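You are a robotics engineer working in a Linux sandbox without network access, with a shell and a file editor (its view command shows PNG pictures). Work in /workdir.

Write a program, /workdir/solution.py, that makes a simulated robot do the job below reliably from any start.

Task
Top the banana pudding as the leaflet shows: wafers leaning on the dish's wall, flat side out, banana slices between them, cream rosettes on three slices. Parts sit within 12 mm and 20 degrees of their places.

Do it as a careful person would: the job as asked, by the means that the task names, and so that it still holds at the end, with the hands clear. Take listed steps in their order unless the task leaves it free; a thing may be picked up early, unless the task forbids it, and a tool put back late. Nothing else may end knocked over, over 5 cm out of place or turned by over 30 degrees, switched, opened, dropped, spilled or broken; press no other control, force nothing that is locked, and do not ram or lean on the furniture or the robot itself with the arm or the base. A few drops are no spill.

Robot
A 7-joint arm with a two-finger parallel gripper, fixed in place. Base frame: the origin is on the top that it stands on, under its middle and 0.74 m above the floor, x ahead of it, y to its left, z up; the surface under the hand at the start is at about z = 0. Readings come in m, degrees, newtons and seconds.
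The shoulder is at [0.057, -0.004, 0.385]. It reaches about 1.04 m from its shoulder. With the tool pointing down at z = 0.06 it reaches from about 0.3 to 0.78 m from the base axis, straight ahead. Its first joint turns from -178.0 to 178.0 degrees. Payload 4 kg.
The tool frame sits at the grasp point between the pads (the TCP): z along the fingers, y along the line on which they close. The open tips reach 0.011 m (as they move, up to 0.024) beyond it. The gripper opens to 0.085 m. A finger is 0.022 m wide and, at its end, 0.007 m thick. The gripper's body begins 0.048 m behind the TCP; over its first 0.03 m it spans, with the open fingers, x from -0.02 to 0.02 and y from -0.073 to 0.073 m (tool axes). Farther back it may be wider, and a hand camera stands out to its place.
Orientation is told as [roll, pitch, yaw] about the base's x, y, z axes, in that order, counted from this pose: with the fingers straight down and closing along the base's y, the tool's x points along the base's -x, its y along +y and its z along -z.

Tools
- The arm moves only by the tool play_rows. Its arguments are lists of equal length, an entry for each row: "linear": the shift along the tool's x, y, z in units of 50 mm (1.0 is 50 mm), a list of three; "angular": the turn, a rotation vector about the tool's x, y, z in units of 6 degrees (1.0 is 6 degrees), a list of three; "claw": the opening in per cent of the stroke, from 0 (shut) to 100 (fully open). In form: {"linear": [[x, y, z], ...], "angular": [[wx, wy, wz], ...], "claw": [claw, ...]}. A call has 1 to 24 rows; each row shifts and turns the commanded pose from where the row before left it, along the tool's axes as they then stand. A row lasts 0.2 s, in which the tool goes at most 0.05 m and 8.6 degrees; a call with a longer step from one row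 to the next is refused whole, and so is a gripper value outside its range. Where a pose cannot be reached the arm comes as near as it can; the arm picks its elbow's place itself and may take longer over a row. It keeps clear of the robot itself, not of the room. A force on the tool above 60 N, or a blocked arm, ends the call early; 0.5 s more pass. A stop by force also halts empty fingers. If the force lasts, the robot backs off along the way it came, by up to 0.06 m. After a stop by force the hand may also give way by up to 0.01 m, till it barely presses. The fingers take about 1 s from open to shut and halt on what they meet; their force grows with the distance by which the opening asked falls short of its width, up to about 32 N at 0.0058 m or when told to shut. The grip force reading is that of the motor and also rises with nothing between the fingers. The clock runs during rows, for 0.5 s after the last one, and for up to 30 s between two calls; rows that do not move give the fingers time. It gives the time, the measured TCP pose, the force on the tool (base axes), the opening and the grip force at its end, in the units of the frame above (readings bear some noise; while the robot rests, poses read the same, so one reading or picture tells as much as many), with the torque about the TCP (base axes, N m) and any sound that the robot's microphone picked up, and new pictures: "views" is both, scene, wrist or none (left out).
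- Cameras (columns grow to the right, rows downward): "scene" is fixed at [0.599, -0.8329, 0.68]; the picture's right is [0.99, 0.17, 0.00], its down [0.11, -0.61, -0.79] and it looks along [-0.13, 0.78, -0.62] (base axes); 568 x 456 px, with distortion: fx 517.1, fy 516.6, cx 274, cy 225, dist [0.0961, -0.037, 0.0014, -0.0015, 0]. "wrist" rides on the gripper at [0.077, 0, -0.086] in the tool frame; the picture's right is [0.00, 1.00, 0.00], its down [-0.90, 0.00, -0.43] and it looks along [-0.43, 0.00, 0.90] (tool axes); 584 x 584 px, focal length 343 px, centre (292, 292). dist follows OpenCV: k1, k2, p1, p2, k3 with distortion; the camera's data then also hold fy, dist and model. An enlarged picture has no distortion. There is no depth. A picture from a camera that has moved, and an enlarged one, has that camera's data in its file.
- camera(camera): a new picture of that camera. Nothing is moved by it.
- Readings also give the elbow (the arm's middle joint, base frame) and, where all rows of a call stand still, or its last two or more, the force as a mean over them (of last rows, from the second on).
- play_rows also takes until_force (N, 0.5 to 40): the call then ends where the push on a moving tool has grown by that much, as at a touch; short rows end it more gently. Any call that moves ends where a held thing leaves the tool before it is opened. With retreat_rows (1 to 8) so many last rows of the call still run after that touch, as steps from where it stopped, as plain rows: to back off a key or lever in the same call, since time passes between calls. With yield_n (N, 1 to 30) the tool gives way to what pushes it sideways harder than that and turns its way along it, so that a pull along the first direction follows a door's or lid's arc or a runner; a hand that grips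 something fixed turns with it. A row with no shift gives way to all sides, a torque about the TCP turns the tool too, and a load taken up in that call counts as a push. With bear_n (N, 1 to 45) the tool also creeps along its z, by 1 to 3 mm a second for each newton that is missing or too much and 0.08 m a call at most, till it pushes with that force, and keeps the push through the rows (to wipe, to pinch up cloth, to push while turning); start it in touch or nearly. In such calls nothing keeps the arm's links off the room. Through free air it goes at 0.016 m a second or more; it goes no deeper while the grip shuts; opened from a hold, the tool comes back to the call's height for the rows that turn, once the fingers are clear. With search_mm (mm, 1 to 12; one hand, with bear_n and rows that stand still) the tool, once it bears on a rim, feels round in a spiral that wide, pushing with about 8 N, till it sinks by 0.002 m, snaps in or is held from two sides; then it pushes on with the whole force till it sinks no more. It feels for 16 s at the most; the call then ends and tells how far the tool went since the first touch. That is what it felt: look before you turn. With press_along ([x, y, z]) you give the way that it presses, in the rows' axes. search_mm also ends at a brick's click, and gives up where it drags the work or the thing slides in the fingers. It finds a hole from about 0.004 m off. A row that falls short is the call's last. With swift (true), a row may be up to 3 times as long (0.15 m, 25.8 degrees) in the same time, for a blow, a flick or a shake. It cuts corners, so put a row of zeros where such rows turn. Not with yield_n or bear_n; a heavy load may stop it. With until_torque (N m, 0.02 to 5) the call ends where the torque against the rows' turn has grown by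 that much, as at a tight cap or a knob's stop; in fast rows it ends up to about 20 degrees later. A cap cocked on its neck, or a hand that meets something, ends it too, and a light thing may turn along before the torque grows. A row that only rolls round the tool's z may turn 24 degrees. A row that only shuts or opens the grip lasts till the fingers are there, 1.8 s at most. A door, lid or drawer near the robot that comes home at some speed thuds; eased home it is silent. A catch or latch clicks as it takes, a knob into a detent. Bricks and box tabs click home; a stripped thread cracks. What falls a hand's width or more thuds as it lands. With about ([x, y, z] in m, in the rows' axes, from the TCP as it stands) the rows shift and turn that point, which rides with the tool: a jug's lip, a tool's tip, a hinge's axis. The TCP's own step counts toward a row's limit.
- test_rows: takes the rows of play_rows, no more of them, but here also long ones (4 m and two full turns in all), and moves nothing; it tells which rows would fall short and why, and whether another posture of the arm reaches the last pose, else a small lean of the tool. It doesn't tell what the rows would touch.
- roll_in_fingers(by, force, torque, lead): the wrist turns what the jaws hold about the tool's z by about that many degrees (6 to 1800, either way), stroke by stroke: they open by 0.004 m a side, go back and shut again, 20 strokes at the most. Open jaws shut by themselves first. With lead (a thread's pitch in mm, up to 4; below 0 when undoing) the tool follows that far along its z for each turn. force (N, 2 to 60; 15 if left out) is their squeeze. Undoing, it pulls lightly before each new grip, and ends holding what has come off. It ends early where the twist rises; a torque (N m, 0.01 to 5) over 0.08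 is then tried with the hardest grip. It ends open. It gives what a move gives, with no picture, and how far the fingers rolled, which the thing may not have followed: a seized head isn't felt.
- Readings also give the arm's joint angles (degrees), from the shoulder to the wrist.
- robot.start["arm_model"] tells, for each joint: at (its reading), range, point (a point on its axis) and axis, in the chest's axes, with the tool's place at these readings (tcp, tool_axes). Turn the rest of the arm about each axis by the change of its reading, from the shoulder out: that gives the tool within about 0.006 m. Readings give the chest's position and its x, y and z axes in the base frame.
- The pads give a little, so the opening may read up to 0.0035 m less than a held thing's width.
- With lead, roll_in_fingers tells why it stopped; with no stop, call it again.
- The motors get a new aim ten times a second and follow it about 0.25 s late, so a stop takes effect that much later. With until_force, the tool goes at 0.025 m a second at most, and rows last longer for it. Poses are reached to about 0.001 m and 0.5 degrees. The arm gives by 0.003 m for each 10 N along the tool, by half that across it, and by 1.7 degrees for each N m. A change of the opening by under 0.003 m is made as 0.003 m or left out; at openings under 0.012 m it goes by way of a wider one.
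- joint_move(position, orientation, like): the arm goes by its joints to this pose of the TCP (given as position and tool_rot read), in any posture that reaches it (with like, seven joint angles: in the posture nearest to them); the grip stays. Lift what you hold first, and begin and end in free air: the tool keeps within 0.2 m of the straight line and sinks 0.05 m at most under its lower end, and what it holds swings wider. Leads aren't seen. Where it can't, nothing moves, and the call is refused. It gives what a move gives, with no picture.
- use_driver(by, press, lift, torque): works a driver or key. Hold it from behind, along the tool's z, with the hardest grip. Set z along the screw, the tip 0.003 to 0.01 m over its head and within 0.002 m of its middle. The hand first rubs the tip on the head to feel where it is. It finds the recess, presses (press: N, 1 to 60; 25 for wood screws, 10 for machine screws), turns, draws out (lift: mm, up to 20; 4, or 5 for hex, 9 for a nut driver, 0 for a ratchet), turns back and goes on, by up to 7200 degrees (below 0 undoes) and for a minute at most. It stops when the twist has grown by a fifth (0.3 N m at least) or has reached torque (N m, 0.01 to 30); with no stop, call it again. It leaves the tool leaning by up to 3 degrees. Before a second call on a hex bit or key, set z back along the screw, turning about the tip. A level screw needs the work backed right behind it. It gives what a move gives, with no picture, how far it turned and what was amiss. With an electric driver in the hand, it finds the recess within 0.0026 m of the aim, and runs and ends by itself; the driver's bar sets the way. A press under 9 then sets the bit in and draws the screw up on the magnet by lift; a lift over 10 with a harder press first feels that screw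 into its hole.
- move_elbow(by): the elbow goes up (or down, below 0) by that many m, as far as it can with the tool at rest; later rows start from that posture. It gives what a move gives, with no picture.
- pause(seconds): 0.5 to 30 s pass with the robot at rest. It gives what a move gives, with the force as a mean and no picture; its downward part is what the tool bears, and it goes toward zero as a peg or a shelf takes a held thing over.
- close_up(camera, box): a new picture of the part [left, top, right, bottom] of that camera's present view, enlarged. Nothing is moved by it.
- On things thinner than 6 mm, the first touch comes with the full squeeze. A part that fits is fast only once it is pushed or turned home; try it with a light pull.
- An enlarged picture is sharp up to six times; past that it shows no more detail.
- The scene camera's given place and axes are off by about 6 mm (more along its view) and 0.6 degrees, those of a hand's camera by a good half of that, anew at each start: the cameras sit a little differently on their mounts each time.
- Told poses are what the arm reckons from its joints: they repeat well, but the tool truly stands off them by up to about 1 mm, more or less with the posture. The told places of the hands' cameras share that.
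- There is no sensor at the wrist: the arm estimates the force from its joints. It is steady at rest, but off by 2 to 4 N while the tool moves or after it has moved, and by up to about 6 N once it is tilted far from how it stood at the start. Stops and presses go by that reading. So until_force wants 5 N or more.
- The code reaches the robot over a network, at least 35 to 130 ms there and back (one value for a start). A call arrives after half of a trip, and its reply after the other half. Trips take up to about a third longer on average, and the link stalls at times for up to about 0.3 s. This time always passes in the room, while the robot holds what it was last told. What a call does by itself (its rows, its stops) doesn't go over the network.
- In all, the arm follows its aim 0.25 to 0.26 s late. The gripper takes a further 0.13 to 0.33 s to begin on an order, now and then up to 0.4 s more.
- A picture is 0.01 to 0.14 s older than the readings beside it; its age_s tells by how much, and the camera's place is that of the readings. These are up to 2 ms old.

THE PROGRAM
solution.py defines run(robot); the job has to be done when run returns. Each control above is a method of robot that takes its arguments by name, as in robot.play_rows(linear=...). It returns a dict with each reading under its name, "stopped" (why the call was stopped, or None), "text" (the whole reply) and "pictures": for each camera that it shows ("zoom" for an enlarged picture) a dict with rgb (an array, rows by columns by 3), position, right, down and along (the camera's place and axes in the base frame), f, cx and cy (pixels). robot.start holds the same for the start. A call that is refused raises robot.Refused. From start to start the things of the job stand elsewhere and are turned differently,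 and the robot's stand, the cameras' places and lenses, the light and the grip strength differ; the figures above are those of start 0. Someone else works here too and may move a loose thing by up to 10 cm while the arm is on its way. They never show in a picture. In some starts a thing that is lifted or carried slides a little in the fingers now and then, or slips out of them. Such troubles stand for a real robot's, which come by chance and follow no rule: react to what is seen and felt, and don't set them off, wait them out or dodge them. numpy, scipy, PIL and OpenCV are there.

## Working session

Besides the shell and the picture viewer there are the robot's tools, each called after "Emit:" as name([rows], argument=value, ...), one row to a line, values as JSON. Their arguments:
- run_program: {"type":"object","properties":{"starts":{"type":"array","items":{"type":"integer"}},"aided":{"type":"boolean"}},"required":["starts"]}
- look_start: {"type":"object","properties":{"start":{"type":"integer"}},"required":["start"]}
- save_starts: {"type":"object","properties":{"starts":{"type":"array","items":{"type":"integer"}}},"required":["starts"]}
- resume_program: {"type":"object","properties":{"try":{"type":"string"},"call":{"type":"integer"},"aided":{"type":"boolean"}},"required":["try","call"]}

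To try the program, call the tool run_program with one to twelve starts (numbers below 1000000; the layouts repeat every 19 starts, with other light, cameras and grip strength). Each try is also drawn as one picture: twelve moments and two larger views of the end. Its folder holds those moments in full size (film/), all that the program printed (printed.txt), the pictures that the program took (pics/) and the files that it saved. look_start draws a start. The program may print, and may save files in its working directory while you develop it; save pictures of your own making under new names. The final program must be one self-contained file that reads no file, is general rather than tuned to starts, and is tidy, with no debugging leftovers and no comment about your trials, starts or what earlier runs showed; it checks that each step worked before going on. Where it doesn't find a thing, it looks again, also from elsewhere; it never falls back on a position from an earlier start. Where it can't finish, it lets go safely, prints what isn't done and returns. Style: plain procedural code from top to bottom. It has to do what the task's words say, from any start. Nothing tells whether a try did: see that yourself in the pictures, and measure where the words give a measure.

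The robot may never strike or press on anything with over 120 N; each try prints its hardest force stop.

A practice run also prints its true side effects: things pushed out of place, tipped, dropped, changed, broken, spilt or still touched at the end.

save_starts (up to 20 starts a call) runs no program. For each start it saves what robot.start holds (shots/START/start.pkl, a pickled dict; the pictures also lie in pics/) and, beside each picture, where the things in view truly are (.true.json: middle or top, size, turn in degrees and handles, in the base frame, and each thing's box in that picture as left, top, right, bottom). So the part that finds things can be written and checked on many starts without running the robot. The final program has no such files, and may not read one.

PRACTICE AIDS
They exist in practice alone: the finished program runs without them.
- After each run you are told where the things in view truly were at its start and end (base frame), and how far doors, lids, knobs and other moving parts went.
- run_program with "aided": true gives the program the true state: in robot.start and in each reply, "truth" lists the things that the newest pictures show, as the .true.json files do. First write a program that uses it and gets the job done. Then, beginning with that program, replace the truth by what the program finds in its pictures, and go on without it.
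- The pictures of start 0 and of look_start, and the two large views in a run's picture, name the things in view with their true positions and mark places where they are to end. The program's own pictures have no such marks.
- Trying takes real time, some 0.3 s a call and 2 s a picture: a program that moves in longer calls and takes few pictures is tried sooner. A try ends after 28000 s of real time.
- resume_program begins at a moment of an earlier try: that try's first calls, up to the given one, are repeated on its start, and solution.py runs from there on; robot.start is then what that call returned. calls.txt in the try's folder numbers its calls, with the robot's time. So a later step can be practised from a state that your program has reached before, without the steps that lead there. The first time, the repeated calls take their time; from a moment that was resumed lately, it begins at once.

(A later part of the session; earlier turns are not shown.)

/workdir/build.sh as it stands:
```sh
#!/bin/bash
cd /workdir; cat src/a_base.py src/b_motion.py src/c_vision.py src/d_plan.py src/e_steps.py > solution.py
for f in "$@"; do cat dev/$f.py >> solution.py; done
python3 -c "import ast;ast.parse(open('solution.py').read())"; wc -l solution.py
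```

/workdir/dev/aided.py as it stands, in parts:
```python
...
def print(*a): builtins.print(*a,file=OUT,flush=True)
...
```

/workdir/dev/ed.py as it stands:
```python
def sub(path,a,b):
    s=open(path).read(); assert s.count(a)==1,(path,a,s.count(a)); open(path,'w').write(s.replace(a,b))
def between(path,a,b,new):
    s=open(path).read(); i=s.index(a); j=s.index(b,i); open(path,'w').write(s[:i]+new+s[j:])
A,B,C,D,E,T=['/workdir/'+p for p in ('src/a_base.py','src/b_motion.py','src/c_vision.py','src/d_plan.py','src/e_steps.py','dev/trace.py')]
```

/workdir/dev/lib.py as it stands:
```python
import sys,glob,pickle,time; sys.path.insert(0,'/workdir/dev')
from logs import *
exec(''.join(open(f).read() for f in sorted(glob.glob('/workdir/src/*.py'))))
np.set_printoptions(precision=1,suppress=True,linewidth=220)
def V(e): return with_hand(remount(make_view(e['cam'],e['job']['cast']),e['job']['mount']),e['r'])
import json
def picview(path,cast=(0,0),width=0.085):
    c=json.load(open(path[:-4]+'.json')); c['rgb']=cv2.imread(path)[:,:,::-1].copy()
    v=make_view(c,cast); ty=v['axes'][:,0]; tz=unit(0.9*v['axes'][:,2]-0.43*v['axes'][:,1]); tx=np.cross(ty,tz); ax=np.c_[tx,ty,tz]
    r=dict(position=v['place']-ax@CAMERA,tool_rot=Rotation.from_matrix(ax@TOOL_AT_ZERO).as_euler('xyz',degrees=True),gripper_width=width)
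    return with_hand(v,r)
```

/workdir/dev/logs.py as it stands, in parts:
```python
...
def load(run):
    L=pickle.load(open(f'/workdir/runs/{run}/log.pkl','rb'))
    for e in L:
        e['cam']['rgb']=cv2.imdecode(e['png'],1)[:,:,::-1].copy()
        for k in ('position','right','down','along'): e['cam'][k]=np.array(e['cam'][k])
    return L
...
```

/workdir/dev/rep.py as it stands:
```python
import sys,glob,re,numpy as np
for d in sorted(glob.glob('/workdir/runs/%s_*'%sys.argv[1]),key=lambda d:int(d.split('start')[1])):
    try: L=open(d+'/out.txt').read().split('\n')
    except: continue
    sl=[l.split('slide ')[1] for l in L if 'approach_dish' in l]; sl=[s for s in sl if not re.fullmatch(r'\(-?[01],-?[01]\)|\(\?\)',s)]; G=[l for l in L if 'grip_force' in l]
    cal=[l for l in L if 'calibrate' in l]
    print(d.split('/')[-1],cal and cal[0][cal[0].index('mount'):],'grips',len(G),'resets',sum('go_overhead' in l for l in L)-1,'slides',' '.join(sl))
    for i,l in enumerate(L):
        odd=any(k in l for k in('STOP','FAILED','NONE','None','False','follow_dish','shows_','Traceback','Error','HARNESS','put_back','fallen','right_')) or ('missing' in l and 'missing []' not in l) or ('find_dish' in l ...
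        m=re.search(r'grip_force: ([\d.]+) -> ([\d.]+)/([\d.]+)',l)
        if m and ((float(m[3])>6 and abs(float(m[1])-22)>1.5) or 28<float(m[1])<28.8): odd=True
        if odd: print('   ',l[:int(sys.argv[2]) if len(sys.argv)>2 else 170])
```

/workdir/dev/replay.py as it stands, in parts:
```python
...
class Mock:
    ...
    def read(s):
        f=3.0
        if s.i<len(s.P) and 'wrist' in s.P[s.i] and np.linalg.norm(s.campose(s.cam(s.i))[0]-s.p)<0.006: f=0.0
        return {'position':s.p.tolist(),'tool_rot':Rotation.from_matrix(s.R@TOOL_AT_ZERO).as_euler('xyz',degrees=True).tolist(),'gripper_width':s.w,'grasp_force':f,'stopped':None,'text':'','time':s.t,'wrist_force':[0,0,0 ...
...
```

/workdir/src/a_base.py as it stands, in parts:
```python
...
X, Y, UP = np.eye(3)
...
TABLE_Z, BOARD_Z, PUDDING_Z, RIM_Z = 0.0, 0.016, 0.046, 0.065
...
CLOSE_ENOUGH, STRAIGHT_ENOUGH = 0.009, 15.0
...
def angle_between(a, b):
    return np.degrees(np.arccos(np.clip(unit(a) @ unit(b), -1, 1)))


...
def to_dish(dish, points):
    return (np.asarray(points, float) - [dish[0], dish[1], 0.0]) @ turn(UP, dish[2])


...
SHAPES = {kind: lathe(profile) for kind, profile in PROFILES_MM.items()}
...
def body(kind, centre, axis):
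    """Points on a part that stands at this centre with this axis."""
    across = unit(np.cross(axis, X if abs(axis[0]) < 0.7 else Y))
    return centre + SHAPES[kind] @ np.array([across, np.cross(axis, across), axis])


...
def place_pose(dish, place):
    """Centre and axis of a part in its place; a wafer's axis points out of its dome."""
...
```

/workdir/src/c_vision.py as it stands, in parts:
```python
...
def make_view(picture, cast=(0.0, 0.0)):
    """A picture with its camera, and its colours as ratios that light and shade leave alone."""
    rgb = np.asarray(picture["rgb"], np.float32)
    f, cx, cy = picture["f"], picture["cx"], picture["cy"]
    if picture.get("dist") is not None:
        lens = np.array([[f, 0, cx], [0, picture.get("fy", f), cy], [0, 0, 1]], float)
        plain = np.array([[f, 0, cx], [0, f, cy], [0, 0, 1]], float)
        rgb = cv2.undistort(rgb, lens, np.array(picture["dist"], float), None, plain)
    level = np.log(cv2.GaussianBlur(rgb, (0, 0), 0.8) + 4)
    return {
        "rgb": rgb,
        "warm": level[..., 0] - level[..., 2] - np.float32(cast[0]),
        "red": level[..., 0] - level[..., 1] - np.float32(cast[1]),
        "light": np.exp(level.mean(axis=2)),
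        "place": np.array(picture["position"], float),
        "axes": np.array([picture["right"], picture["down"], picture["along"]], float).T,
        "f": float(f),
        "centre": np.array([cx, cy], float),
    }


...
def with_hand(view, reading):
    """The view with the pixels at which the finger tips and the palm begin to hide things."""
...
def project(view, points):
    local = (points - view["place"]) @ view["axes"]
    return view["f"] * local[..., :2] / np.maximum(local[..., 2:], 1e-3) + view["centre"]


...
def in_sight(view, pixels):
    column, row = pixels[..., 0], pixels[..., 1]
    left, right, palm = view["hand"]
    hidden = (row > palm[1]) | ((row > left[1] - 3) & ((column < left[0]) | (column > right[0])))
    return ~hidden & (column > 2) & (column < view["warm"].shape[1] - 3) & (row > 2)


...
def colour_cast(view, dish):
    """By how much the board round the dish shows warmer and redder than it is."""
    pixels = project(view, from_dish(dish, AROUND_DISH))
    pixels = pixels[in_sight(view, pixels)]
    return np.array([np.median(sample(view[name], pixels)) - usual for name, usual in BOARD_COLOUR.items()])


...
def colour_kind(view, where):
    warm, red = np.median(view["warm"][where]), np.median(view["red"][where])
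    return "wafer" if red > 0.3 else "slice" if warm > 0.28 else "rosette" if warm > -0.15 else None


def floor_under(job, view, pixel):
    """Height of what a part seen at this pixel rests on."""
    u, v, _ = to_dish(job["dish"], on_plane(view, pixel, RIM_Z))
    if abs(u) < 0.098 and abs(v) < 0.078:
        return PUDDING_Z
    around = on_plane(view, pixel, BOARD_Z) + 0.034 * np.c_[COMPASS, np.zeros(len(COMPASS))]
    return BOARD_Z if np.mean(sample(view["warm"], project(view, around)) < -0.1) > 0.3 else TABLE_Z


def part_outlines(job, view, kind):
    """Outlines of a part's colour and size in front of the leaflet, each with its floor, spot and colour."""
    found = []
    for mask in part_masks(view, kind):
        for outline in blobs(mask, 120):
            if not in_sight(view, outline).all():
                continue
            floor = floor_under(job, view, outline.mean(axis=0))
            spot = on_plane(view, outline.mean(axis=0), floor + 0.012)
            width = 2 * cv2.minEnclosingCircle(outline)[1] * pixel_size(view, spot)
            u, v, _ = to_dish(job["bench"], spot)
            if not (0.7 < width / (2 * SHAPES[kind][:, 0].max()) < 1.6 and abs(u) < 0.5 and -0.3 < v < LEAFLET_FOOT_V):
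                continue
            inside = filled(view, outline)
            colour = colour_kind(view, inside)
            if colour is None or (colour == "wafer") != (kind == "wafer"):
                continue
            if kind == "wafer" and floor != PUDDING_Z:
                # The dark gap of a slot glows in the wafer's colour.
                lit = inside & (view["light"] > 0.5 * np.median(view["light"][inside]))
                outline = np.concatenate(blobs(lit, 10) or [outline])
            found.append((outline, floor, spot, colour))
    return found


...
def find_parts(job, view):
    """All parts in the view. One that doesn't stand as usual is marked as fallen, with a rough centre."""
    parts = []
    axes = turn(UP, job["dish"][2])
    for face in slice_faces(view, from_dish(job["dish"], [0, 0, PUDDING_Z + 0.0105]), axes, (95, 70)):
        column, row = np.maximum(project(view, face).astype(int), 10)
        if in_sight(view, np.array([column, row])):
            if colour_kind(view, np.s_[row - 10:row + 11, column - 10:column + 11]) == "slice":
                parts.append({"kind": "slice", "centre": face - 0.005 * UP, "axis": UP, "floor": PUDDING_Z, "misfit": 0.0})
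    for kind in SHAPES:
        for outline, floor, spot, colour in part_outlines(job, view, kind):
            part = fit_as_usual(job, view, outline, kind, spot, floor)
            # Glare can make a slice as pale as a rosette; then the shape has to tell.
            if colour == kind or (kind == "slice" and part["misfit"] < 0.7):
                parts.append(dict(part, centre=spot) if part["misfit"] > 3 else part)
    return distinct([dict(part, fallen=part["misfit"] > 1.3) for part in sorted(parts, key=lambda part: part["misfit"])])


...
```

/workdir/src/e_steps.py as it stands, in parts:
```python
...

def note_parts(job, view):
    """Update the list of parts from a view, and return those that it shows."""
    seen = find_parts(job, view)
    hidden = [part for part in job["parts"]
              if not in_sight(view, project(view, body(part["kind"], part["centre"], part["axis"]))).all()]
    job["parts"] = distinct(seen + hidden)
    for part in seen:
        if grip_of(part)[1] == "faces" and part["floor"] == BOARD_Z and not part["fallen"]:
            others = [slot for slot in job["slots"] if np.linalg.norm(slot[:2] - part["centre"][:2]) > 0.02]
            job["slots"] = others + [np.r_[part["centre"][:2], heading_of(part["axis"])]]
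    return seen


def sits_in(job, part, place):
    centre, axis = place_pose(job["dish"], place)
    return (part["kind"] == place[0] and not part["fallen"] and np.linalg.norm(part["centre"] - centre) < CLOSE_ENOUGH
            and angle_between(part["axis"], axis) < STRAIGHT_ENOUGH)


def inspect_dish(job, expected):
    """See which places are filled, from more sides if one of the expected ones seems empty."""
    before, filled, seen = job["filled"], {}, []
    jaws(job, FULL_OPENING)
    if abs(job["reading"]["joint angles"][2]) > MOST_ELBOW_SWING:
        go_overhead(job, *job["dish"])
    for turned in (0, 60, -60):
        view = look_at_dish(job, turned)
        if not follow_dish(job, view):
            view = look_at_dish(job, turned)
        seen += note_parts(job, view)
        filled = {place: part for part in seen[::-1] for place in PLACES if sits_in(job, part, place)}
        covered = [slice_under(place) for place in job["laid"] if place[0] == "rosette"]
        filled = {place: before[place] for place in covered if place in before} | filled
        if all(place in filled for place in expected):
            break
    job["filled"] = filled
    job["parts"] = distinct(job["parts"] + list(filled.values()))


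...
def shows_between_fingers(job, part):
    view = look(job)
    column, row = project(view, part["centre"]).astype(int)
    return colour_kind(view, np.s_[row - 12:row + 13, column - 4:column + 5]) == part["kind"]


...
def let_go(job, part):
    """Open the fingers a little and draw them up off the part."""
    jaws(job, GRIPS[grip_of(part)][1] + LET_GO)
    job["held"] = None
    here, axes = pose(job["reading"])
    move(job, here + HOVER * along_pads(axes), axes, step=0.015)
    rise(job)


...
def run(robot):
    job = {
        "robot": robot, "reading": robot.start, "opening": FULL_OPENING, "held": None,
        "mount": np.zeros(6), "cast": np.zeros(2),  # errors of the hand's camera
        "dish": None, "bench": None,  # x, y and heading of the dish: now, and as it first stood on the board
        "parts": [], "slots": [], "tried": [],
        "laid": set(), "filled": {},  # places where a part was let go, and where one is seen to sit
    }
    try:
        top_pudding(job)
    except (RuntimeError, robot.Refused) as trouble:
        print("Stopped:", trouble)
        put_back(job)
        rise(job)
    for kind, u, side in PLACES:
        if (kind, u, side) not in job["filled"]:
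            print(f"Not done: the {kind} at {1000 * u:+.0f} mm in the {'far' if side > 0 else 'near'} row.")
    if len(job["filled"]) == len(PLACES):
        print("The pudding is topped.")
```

```bash
cd /workdir && python3 - <<'E'
import sys; sys.path.insert(0,'/workdir/dev')
from ed import *
sub(C,'''    level = np.log(cv2.GaussianBlur(rgb, (0, 0), 0.8) + 4)
''','''    smooth = cv2.GaussianBlur(rgb, (0, 0), 0.8)
    # The camera flattens highlights, which makes sunlit things pale; the second term undoes that.
    level = np.log(smooth + 4) + 0.2 * (smooth / 255) ** 6
''')
sub(C,'''"light": np.exp(level.mean(axis=2)),''','''"light": smooth.mean(axis=2),''')
sub(C,'''def floor_under(''','''def could_be(kind, colour):
    """Glare can make a slice as pale as a rosette."""
    return colour == kind or (kind, colour) == ("slice", "rosette")


def floor_under(''')
sub(C,'''if colour_kind(view, np.s_[row - 10:row + 11, column - 10:column + 11]) == "slice":''','''if could_be("slice", colour_kind(view, np.s_[row - 10:row + 11, column - 10:column + 11])):''')
sub(C,'''            if colour is None or (colour == "wafer") != (kind == "wafer"):
''','''            if not could_be(kind, colour):
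''')
sub(C,'''            # Glare can make a slice as pale as a rosette; then the shape has to tell.
            if colour == kind or (kind == "slice" and part["misfit"] < 0.7):''','''            if colour == kind or part["misfit"] < 0.7:''')
sub(E,'''    return colour_kind(view, np.s_[row - 12:row + 13, column - 4:column + 5]) == part["kind"]''','''    return could_be(part["kind"], colour_kind(view, np.s_[row - 12:row + 13, column - 4:column + 5]))''')
E
cat > dev/score.py <<'E'
import sys,os; sys.path.insert(0,'/workdir/dev')
from lib import *
from multiprocessing import Pool
from collections import Counter
def one(n):
    L=load(n); b=L[-1]['job']['bench']; out=[]
    if b is None: return out
    cast=colour_cast(with_hand(make_view(L[1]['cam']),L[1]['r']),b)
    for i,e in enumerate(L):
        if not e['truth'] or e['job']['bench'] is None or not any(k in e['tag'] for k in('inspec','see_again','look_at_spot')): continue
        job=dict(e['job'],cast=cast,filled={},laid=set()); v=V(dict(e,job=job)); P=find_parts(job,v); typ='insp' if 'inspec' in e['tag'] else 'near' if 'see_again' in e['tag'] else 'search'
        T=[dict(t,kind=t['name'].split()[-1],centre=np.array(t['centre'])) for t in e['truth'] if t['name'].split()[-1] in SHAPES]
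        for t in T:
            c=t['centre']; ind=c[2]>0.045
            if ind!=(typ=='insp') or c[2]>0.08: continue
            if t['kind']=='slice' and any(o['kind']=='rosette' and np.linalg.norm(o['centre']-c)<0.03 for o in T): continue
            if not in_sight(v,project(v,c+body('wafer',0,X)*[1,1,0.8])).all() or not in_sight(v,project(v,c+1.1*body(t['kind'],0,UP))).all() or angle_between(c-v['place'],-UP)>(50 if ind else 28): continue
            m=[p for p in P if p['kind']==t['kind'] and np.linalg.norm(p['centre']-c)<0.012]
            out.append((typ,t['kind'],'miss' if not m else 'fallen' if m[0]['fallen'] else 'ok',1000*np.linalg.norm((m[0]['centre']-c)[:2]) if m else 0,m[0]['misfit'] if m else 0,n,i))
        for p in P:
            if not any(t['kind']==p['kind'] and np.linalg.norm(p['centre']-t['centre'])<0.014 for t in T):
                out.append((typ,p['kind'],'ghost'+('F' if p['fallen'] else '')+('D' if p['floor']>=PUDDING_Z else ''),0,p['misfit'],n,i,np.round(1000*to_dish(b,p['centre'])).tolist()))
    return out
if __name__=='__main__':
    N=[os.path.basename(d) for r in sys.argv[1:] for d in sorted(glob.glob('/workdir/runs/%s_start*'%r)) if os.path.exists(d+'/log.pkl') and '025_start106' not in d]
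    with Pool(os.cpu_count()) as p: R=sum(p.map(one,N),[])
    pickle.dump(R,open('/tmp/score.pkl','wb'))
    for typ in('insp','near','search'):
        for k in SHAPES:
            S=[r for r in R if r[:2]==(typ,k)]; ok=[r for r in S if r[2]=='ok']
            print(typ,k,dict(Counter(r[2] for r in S)),'err',np.percentile([r[3] for r in ok],[50,99,100]),'misfit',np.round(np.percentile([r[4] for r in ok],[50,99]),2).tolist())
E
nproc; time python3 dev/score.py 016 017 024 025 031
```

```text
2
insp wafer {'ok': 1758} err [0.8 1.8 2.1] misfit [0.25, 0.57]
insp slice {'ok': 837, 'ghostF': 1, 'ghostFD': 1} err [1.  2.2 2.4] misfit [0.0, 0.0]
insp rosette {'ok': 164, 'ghostFD': 24, 'ghostF': 152, 'fallen': 1} err [1.3 3.2 3.4] misfit [0.6, 1.24]
near wafer {'ok': 66, 'ghost': 25, 'ghostF': 19} err [0.8 2.  2.1] misfit [0.3, 0.74]
near slice {'ok': 192, 'ghostF': 1} err [0.8 1.7 1.8] misfit [0.24, 0.65]
near rosette {'ghostF': 9, 'ok': 79, 'ghostFD': 2} err [0.8 3.8 9.6] misfit [0.36, 0.67]
search wafer {'ok': 429} err [1.2 3.5 4.4] misfit [0.39, 0.67]
search slice {'ok': 433, 'ghostF': 3} err [0.9 2.1 2.2] misfit [0.41, 0.59]
search rosette {'ghostF': 57, 'ok': 483} err [1.  2.3 2.5] misfit [0.43, 0.74]
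real	1m5.814s
user	1m52.524s
sys	0m2.789s
```

```bash
cd /workdir && cat > /tmp/t14.py <<'E'
import pickle
from collections import Counter
R=pickle.load(open('/tmp/score.pkl','rb'))
for key in [('insp','rosette','ghostFD'),('insp','rosette','ghostF'),('near','wafer','ghost'),('near','wafer','ghostF'),('search','rosette','ghostF'),('near','rosette','ghostFD')]:
    S=[r for r in R if r[:3]==key]; print(key,Counter(tuple(int(round(x/20)*20) for x in r[7][:2]) for r in S).most_common(7),[(r[5][4:],r[6],round(float(r[4]),1)) for r in S[::max(1,len(S)//4)]][:4])
print([r[3:] for r in R if r[2]=='ok' and r[3]>3.6])
E
python3 /tmp/t14.py
```

```text
('insp', 'rosette', 'ghostFD') [((20, 60), 11), ((20, 80), 4), ((-20, 80), 2), ((-20, 0), 2), ((-40, 0), 2), ((-40, -20), 1), ((-60, -20), 1)] [('start48', 18, 2.2), ('start104', 64, 3.1), ('start106', 40, 5.0), ('start147', 40, 2.0)]
('insp', 'rosette', 'ghostF') [((-180, 40), 38), ((-180, -60), 19), ((140, -160), 15), ((-180, -40), 12), ((-160, -40), 11), ((-80, -240), 8), ((-240, -40), 8)] [('start48', 23, 2.7), ('start106', 69, 7.2), ('start136', 66, 3.4), ('start165', 49, 6.2)]
('near', 'wafer', 'ghost') [((-280, 40), 7), ((-340, -40), 7), ((-340, 40), 6), ((-360, -40), 3), ((-280, 60), 1), ((-280, -40), 1)] [('start0', 8, 1.2), ('start45', 12, 1.2), ('start107', 8, 1.2), ('start110', 13, 1.3)]
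('near', 'wafer', 'ghostF') [((-280, 40), 5), ((-280, -40), 4), ((-260, -40), 3), ((-340, -40), 2), ((-260, 40), 2), ((-280, 60), 1), ((-360, -40), 1)] [('start41', 20, 1.3), ('start48', 26, 1.7), ('start105', 24, 1.3), ('start106', 13, 1.5)]
('search', 'rosette', 'ghostF') [((-260, -60), 6), ((-340, -60), 6), ((-480, -80), 4), ((-320, -60), 4), ((-460, -20), 3), ((-260, -40), 3), ((-180, -60), 3)] [('start0', 23, 3.9), ('start106', 31, 4.4), ('start106', 104, 5.5), ('start125', 33, 5.4)]
('near', 'rosette', 'ghostFD') [((20, 20), 2)] [('start106', 71, 8.8), ('start106', 81, 8.3)]
[(np.float64(9.62401664616664), np.float64(0.29567422971485124), '025_start104', 62), (np.float64(4.4019393613549616), np.float64(0.4981173765576301), '031_start106', 8), (np.float64(4.40797792413385), np.float64(0.49494747764930924), '031_start106', 16)]
```

```bash
cd /workdir && python3 - <<'E'
import sys; sys.path.insert(0,'/workdir/dev')
from ed import *
between(E,'def note_parts(','    hidden =','''def sits_in(job, part, place):
    centre, axis = place_pose(job["dish"], place)
    return (part["kind"] == place[0] and not part["fallen"] and np.linalg.norm(part["centre"] - centre) < CLOSE_ENOUGH
            and angle_between(part["axis"], axis) < STRAIGHT_ENOUGH)


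def believable(job, part):
    """Sunlit slices and bits of wall look like rosettes, so one counts in the dish only where it can have got to."""
    return (part["kind"] != "rosette" or part["floor"] < PUDDING_Z or "rosette" in job["astray"]
            or any(sits_in(job, part, place) for place in job["laid"]))


def note_parts(job, view):
    """Update the list of parts from a view, and return those that it shows."""
    seen = [part for part in find_parts(job, view) if believable(job, part)]
''')
s=open(E).read(); i=s.rindex('def sits_in('); j=s.index('def inspect_dish('); open(E,'w').write(s[:i]+s[j:])
sub(E,'''        if all(place in filled for place in expected):
            break
''','''        if all(place in filled for place in expected):
            break
        job["astray"] |= {place[0] for place in job["laid"] if place not in filled}
''')
sub(E,'''        job["held"] = None
    return job["held"] is not None''','''        job["held"] = None
        job["astray"].add(part["kind"])
    return job["held"] is not None''')
sub(E,'''"tried": [],
''','''"tried": [],
        "astray": set(),  # kinds of which a part was lost on the way or is missed in its place
''')
E
./build.sh trace
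```

```text
1052 solution.py
```

Emit:
run_program(starts=[136,198,124,167,174,135], aided=true)

```text
start 136: the program ran to its end; ended at 722 s after 608 calls; force stops 0; side effects: none; picture: runs/032_start136/film.png
truly, at the start (base frame, m): large wafer middle [0.336, 0.194, 0.034], turned -45.0 degrees; thick banana slice middle [0.59, -0.272, 0.022], turned -45.0 degrees; large wafer middle [0.389, 0.141, 0.034], turned -45.0 degrees; thick banana slice middle [0.657, -0.322, 0.022], turned -123.0 degrees; large wafer middle [0.442, 0.088, 0.034], turned -45.0 degrees; thick banana slice middle [0.689, -0.371, 0.022], turned 65.0 degrees; large wafer middle [0.265, 0.124, 0.034], turned -45.0 degrees; thick banana slice middle [0.662, -0.225, 0.022], turned -138.0 degrees; large wafer middle [0.318, 0.071, 0.034], turned -45.0 degrees; thick banana slice middle [0.693, -0.269, 0.022], turned 175.0 degrees; large wafer middle [0.371, 0.018, 0.034], turned -45.0 degrees; thick banana slice middle [0.757, -0.308, 0.022], turned -28.0 degrees; frozen cream rosette middle [0.711, -0.152, 0.028], turned -45.0 degrees; frozen cream rosette middle [0.76, -0.202, 0.028], turned -45.0 degrees; frozen cream rosette middle [0.81, -0.251, 0.028], turned -45.0 degrees; pudding dish middle [0.534, -0.074, 0.041], turned -45.0 degrees
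truly, at the end (base frame, m): large wafer middle [0.543, 0.007, 0.065], turned -45.0 degrees; thick banana slice middle [0.519, -0.091, 0.052], turned 0.0 degrees; large wafer middle [0.579, -0.028, 0.065], turned -45.0 degrees; thick banana slice middle [0.585, -0.096, 0.052], turned -166.0 degrees; large wafer middle [0.614, -0.063, 0.065], turned -45.0 degrees; thick banana slice middle [0.554, -0.125, 0.052], turned 115.0 degrees; large wafer middle [0.453, -0.085, 0.065], turned -55.0 degrees; thick banana slice middle [0.513, -0.025, 0.052], turned 177.0 degrees; large wafer middle [0.487, -0.119, 0.065], turned -50.0 degrees; thick banana slice middle [0.482, -0.055, 0.052], turned -135.0 degrees; large wafer middle [0.524, -0.155, 0.064], turned -45.0 degrees; thick banana slice middle [0.549, -0.059, 0.052], turned -78.0 degrees; frozen cream rosette middle [0.513, -0.027, 0.069], turned -44.0 degrees; frozen cream rosette middle [0.519, -0.091, 0.069], turned -50.0 degrees; frozen cream rosette middle [0.585, -0.098, 0.069], turned -40.0 degrees; pudding dish middle [0.534, -0.074, 0.041], turned -45.0 degrees
The pudding is topped.

start 198: the program ran to its end; ended at 652 s after 531 calls; force stops 0; side effects: none; picture: runs/032_start198/film.png
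truly, at the start (base frame, m): large wafer middle [0.371, 0.159, 0.034], turned -45.0 degrees; thick banana slice middle [0.626, -0.308, 0.022], turned -45.0 degrees; large wafer middle [0.424, 0.106, 0.034], turned -45.0 degrees; thick banana slice middle [0.675, -0.357, 0.022], turned 10.0 degrees; large wafer middle [0.477, 0.053, 0.034], turned -45.0 degrees; thick banana slice middle [0.725, -0.407, 0.022], turned 65.0 degrees; large wafer middle [0.301, 0.088, 0.034], turned -45.0 degrees; thick banana slice middle [0.67, -0.274, 0.022], turned -133.0 degrees; large wafer middle [0.354, 0.035, 0.034], turned -45.0 degrees; thick banana slice middle [0.728, -0.304, 0.022], turned 175.0 degrees; large wafer middle [0.407, -0.018, 0.034], turned -45.0 degrees; thick banana slice middle [0.778, -0.354, 0.022], turned -130.0 degrees; frozen cream rosette middle [0.754, -0.193, 0.028], turned -57.0 degrees; frozen cream rosette middle [0.786, -0.23, 0.028], turned 126.0 degrees; frozen cream rosette middle [0.854, -0.305, 0.028], turned 138.0 degrees; pudding dish middle [0.569, -0.11, 0.041], turned -45.0 degrees
truly, at the end (base frame, m): large wafer middle [0.58, -0.029, 0.065], turned -45.0 degrees; thick banana slice middle [0.555, -0.126, 0.052], turned 0.0 degrees; large wafer middle [0.614, -0.064, 0.064], turned -45.0 degrees; thick banana slice middle [0.621, -0.129, 0.052], turned -36.0 degrees; large wafer middle [0.65, -0.099, 0.065], turned -45.0 degrees; thick banana slice middle [0.59, -0.161, 0.052], turned 119.0 degrees; large wafer middle [0.488, -0.12, 0.065], turned -49.0 degrees; thick banana slice middle [0.519, -0.09, 0.052], turned -88.0 degrees; large wafer middle [0.523, -0.154, 0.064], turned -45.0 degrees; thick banana slice middle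 [0.55, -0.059, 0.052], turned -140.0 degrees; large wafer middle [0.559, -0.191, 0.065], turned -45.0 degrees; thick banana slice middle [0.585, -0.094, 0.052], turned -179.0 degrees; frozen cream rosette middle [0.549, -0.06, 0.069], turned -65.0 degrees; frozen cream rosette middle [0.553, -0.127, 0.069], turned 128.0 degrees; frozen cream rosette middle [0.62, -0.128, 0.069], turned 114.0 degrees; pudding dish middle [0.569, -0.11, 0.041], turned -45.0 degrees
The pudding is topped.

start 124: the program ran to its end; ended at 621 s after 490 calls; force stops 0; side effects: none; picture: runs/032_start124/film.png
truly, at the start (base frame, m): large wafer middle [0.15, 0.325, 0.034], turned 0.0 degrees; thick banana slice middle [0.66, 0.175, 0.022], turned 0.0 degrees; large wafer middle [0.225, 0.325, 0.034], turned 0.0 degrees; thick banana slice middle [0.73, 0.175, 0.022], turned 55.0 degrees; large wafer middle [0.3, 0.325, 0.034], turned 0.0 degrees; thick banana slice middle [0.814, 0.172, 0.022], turned -33.0 degrees; large wafer middle [0.15, 0.225, 0.034], turned 0.0 degrees; thick banana slice middle [0.66, 0.25, 0.022], turned 165.0 degrees; large wafer middle [0.225, 0.225, 0.034], turned 0.0 degrees; thick banana slice middle [0.73, 0.25, 0.022], turned -140.0 degrees; large wafer middle [0.3, 0.225, 0.034], turned 0.0 degrees; thick banana slice middle [0.82, 0.26, 0.022], turned 126.0 degrees; frozen cream rosette middle [0.66, 0.345, 0.028], turned 0.0 degrees; frozen cream rosette middle [0.73, 0.345, 0.028], turned 0.0 degrees; frozen cream rosette middle [0.8, 0.345, 0.028], turned 0.0 degrees
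truly, at the end (base frame, m): large wafer middle [0.43, 0.339, 0.064], turned 0.0 degrees; thick banana slice middle [0.482, 0.253, 0.052], turned 44.0 degrees; large wafer middle [0.481, 0.339, 0.065], turned 0.0 degrees; thick banana slice middle [0.531, 0.297, 0.052], turned 9.0 degrees; large wafer middle [0.53, 0.339, 0.065], turned 0.0 degrees; thick banana slice middle [0.531, 0.254, 0.052], turned -77.0 degrees; large wafer middle [0.429, 0.21, 0.065], turned -10.0 degrees; thick banana slice middle [0.431, 0.298, 0.052], turned 120.0 degrees; large wafer middle [0.479, 0.21, 0.065], turned 0.0 degrees; thick banana slice middle [0.431, 0.252, 0.052], turned -90.0 degrees; large wafer middle [0.531, 0.21, 0.065], turned 0.0 degrees; thick banana slice middle [0.48, 0.297, 0.052], turned 60.0 degrees; frozen cream rosette middle [0.434, 0.299, 0.069], turned 1.0 degrees; frozen cream rosette middle [0.482, 0.252, 0.069], turned -20.0 degrees; frozen cream rosette middle [0.534, 0.297, 0.069], turned -11.0 degrees; pudding dish middle [0.48, 0.275, 0.041], turned 0.0 degrees
The pudding is topped.

start 167: the program ran to its end; ended at 605 s after 511 calls; force stops 0; side effects: none; picture: runs/032_start167/film.png
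truly, at the start (base frame, m): large wafer middle [0.336, 0.194, 0.034], turned -45.0 degrees; thick banana slice middle [0.609, -0.272, 0.022], turned 50.0 degrees; large wafer middle [0.389, 0.141, 0.034], turned -45.0 degrees; thick banana slice middle [0.64, -0.322, 0.022], turned 10.0 degrees; large wafer middle [0.442, 0.088, 0.034], turned -45.0 degrees; thick banana slice middle [0.689, -0.371, 0.022], turned 65.0 degrees; large wafer middle [0.265, 0.124, 0.034], turned -45.0 degrees; thick banana slice middle [0.643, -0.219, 0.022], turned 120.0 degrees; large wafer middle [0.318, 0.071, 0.034], turned -45.0 degrees; thick banana slice middle [0.698, -0.257, 0.022], turned 147.0 degrees; large wafer middle [0.371, 0.018, 0.034], turned -45.0 degrees; thick banana slice middle [0.742, -0.318, 0.022], turned -130.0 degrees; frozen cream rosette middle [0.734, -0.148, 0.028], turned -168.0 degrees; frozen cream rosette middle [0.76, -0.202, 0.028], turned -45.0 degrees; frozen cream rosette middle [0.824, -0.24, 0.028], turned -103.0 degrees; pudding dish middle [0.534, -0.074, 0.041], turned -45.0 degrees
truly, at the end (base frame, m): large wafer middle [0.544, 0.007, 0.065], turned -45.0 degrees; thick banana slice middle [0.518, -0.09, 0.052], turned 95.0 degrees; large wafer middle [0.58, -0.029, 0.065], turned -45.0 degrees; thick banana slice middle [0.584, -0.095, 0.052], turned -36.0 degrees; large wafer middle [0.614, -0.064, 0.065], turned -45.0 degrees; thick banana slice middle [0.554, -0.126, 0.052], turned 115.0 degrees; large wafer middle [0.452, -0.084, 0.065], turned -55.0 degrees; thick banana slice middle [0.515, -0.024, 0.052], turned 75.0 degrees; large wafer middle [0.487, -0.12, 0.065], turned -49.0 degrees; thick banana slice middle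 [0.483, -0.055, 0.052], turned -169.0 degrees; large wafer middle [0.522, -0.154, 0.065], turned -45.0 degrees; thick banana slice middle [0.55, -0.059, 0.052], turned -84.0 degrees; frozen cream rosette middle [0.518, -0.091, 0.069], turned -168.0 degrees; frozen cream rosette middle [0.514, -0.022, 0.069], turned -59.0 degrees; frozen cream rosette middle [0.584, -0.096, 0.069], turned -116.0 degrees; pudding dish middle [0.534, -0.074, 0.041], turned -45.0 degrees
The pudding is topped.

start 174: the program ran to its end; ended at 626 s after 517 calls; force stops 0; side effects: none; picture: runs/032_start174/film.png
truly, at the start (base frame, m): large wafer middle [0.336, 0.194, 0.034], turned -45.0 degrees; thick banana slice middle [0.59, -0.272, 0.022], turned -45.0 degrees; large wafer middle [0.389, 0.141, 0.034], turned -45.0 degrees; thick banana slice middle [0.657, -0.322, 0.022], turned -123.0 degrees; thick banana slice middle [0.689, -0.371, 0.022], turned 65.0 degrees; large wafer middle [0.265, 0.124, 0.034], turned -45.0 degrees; thick banana slice middle [0.662, -0.225, 0.022], turned -138.0 degrees; large wafer middle [0.318, 0.071, 0.034], turned -45.0 degrees; thick banana slice middle [0.693, -0.269, 0.022], turned 175.0 degrees; large wafer middle [0.371, 0.018, 0.034], turned -45.0 degrees; thick banana slice middle [0.757, -0.308, 0.022], turned -28.0 degrees; frozen cream rosette middle [0.711, -0.152, 0.028], turned -45.0 degrees; frozen cream rosette middle [0.76, -0.202, 0.028], turned -45.0 degrees; frozen cream rosette middle [0.81, -0.251, 0.028], turned -45.0 degrees; pudding dish middle [0.534, -0.074, 0.041], turned -45.0 degrees; blue prep board middle [0.534, -0.074, 0.014], turned -45.0 degrees
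truly, at the end (base frame, m): large wafer middle [0.544, 0.007, 0.065], turned -45.0 degrees; thick banana slice middle [0.519, -0.09, 0.052], turned 0.0 degrees; large wafer middle [0.579, -0.028, 0.065], turned -45.0 degrees; thick banana slice middle [0.584, -0.095, 0.052], turned -77.0 degrees; large wafer middle [0.615, -0.064, 0.065], turned -45.0 degrees; thick banana slice middle [0.554, -0.126, 0.052], turned 110.0 degrees; large wafer middle [0.453, -0.085, 0.065], turned -55.0 degrees; thick banana slice middle [0.513, -0.025, 0.052], turned 177.0 degrees; large wafer middle [0.488, -0.12, 0.065], turned -49.0 degrees; thick banana slice middle [0.484, -0.055, 0.052], turned -135.0 degrees; large wafer middle [0.524, -0.155, 0.064], turned -45.0 degrees; thick banana slice middle [0.549, -0.06, 0.052], turned -77.0 degrees; frozen cream rosette middle [0.514, -0.027, 0.069], turned -46.0 degrees; frozen cream rosette middle [0.517, -0.089, 0.069], turned -50.0 degrees; frozen cream rosette middle [0.583, -0.094, 0.069], turned -40.0 degrees; pudding dish middle [0.534, -0.074, 0.041], turned -45.0 degrees
The pudding is topped.

start 135: the program ran to its end; ended at 660 s after 547 calls; force stops 0; side effects: none; picture: runs/032_start135/film.png
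truly, at the start (base frame, m): large wafer middle [0.336, 0.194, 0.034], turned -45.0 degrees; thick banana slice middle [0.59, -0.293, 0.022], turned -64.0 degrees; large wafer middle [0.389, 0.141, 0.034], turned -45.0 degrees; thick banana slice middle [0.64, -0.322, 0.022], turned 10.0 degrees; large wafer middle [0.442, 0.088, 0.034], turned -45.0 degrees; thick banana slice middle [0.689, -0.371, 0.022], turned 65.0 degrees; large wafer middle [0.265, 0.124, 0.034], turned -45.0 degrees; thick banana slice middle [0.643, -0.219, 0.022], turned 120.0 degrees; large wafer middle [0.318, 0.071, 0.034], turned -45.0 degrees; thick banana slice middle [0.693, -0.269, 0.022], turned 175.0 degrees; large wafer middle [0.371, 0.018, 0.034], turned -45.0 degrees; thick banana slice middle [0.742, -0.318, 0.022], turned -130.0 degrees; frozen cream rosette middle [0.711, -0.152, 0.028], turned -45.0 degrees; frozen cream rosette middle [0.763, -0.217, 0.028], turned -91.0 degrees; frozen cream rosette middle [0.81, -0.251, 0.028], turned -45.0 degrees; pudding dish middle [0.534, -0.074, 0.041], turned -45.0 degrees
truly, at the end (base frame, m): large wafer middle [0.544, 0.007, 0.065], turned -45.0 degrees; thick banana slice middle [0.52, -0.09, 0.052], turned -19.0 degrees; large wafer middle [0.579, -0.028, 0.065], turned -45.0 degrees; thick banana slice middle [0.585, -0.095, 0.052], turned -37.0 degrees; large wafer middle [0.614, -0.064, 0.064], turned -45.0 degrees; thick banana slice middle [0.555, -0.125, 0.052], turned 110.0 degrees; large wafer middle [0.452, -0.084, 0.065], turned -56.0 degrees; thick banana slice middle [0.514, -0.024, 0.052], turned 165.0 degrees; large wafer middle [0.488, -0.12, 0.065], turned -49.0 degrees; thick banana slice middle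 [0.483, -0.055, 0.052], turned -140.0 degrees; large wafer middle [0.523, -0.155, 0.065], turned -45.0 degrees; thick banana slice middle [0.55, -0.058, 0.052], turned -84.0 degrees; frozen cream rosette middle [0.514, -0.024, 0.069], turned -45.0 degrees; frozen cream rosette middle [0.522, -0.09, 0.069], turned -95.0 degrees; frozen cream rosette middle [0.583, -0.093, 0.069], turned -46.0 degrees; pudding dish middle [0.534, -0.074, 0.041], turned -45.0 degrees
The pudding is topped.
```

```bash
cd /workdir && python3 dev/rep.py 032 | head -80; wc -l src/*.py; cat build.sh
```

```text
032_start124 mount [ 2.6  1.   1.9 -1.2  2.4 -0.9] cast [20.  11.7] grips 25 resets 2 slides (-2,0) (-2,0) (-2,-0) (-2,1) (-2,0)
       9.4 find_dish: [483.3 278.   -0.2]
032_start135 mount [-4.3  2.1 -0.1 -2.9 11.7  2.4] cast [2.  1.1] grips 36 resets 2 slides (-2,0) (-2,-0) (-2,1) (-2,1) (-2,-1)
      13.1 find_dish: [536.1 -77.8 -45.3]
032_start136 mount [ 1.2  1.9  5.3 -5.6 -1.7 -5.5] cast [1.3 3. ] grips 39 resets 2 slides (2,0)
       8.4 find_dish: [537.6 -77.6 -45.2]
     168.4 shows_between_fingers: False
     168.4 still_held: False 0.00
     178.8 inspect_dish: 3 filled; None; missing [('wafer', 0.05, -1)]
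     501.3 shows_between_fingers: True
     516.5 grip_force: 28.75 -> 28.8/1.07
     557.8 shows_between_fingers: True
032_start167 mount [-0.1 -2.8 -1.4 -3.4 -0.3 -2.1] cast [16.7  9.2] grips 27 resets 2 slides 
       9.1 find_dish: [532.4 -73.1 -45.2]
     415.7 shows_between_fingers: True
032_start174 mount [ 0.8  0.3  2.4  3.8  1.  -5.5] cast [-17.3  -8.4] grips 30 resets 2 slides (2,-0) (2,-0) (2,-0)
       8.9 find_dish: [533.9 -73.6 -45.3]
     507.1 shows_between_fingers: True
032_start198 mount [ 2.3 -2.   0.6 -0.1  3.2  1.6] cast [10.3  1.7] grips 34 resets 1 slides (-2,1)
      12.4 find_dish: [ 570.4 -107.   -45.1]
     425.2 shows_between_fingers: True
     441.6 grip_force: 28.75 -> 29.3/0.08
     447.1 grip_force: 28.60 -> 28.9/0.72
  161 src/a_base.py
   92 src/b_motion.py
  303 src/c_vision.py
   95 src/d_plan.py
  338 src/e_steps.py
  989 total
#!/bin/bash
cd /workdir; cat src/a_base.py src/b_motion.py src/c_vision.py src/d_plan.py src/e_steps.py > solution.py
for f in "$@"; do cat dev/$f.py >> solution.py; done
python3 -c "import ast;ast.parse(open('solution.py').read())"; wc -l solution.py
```

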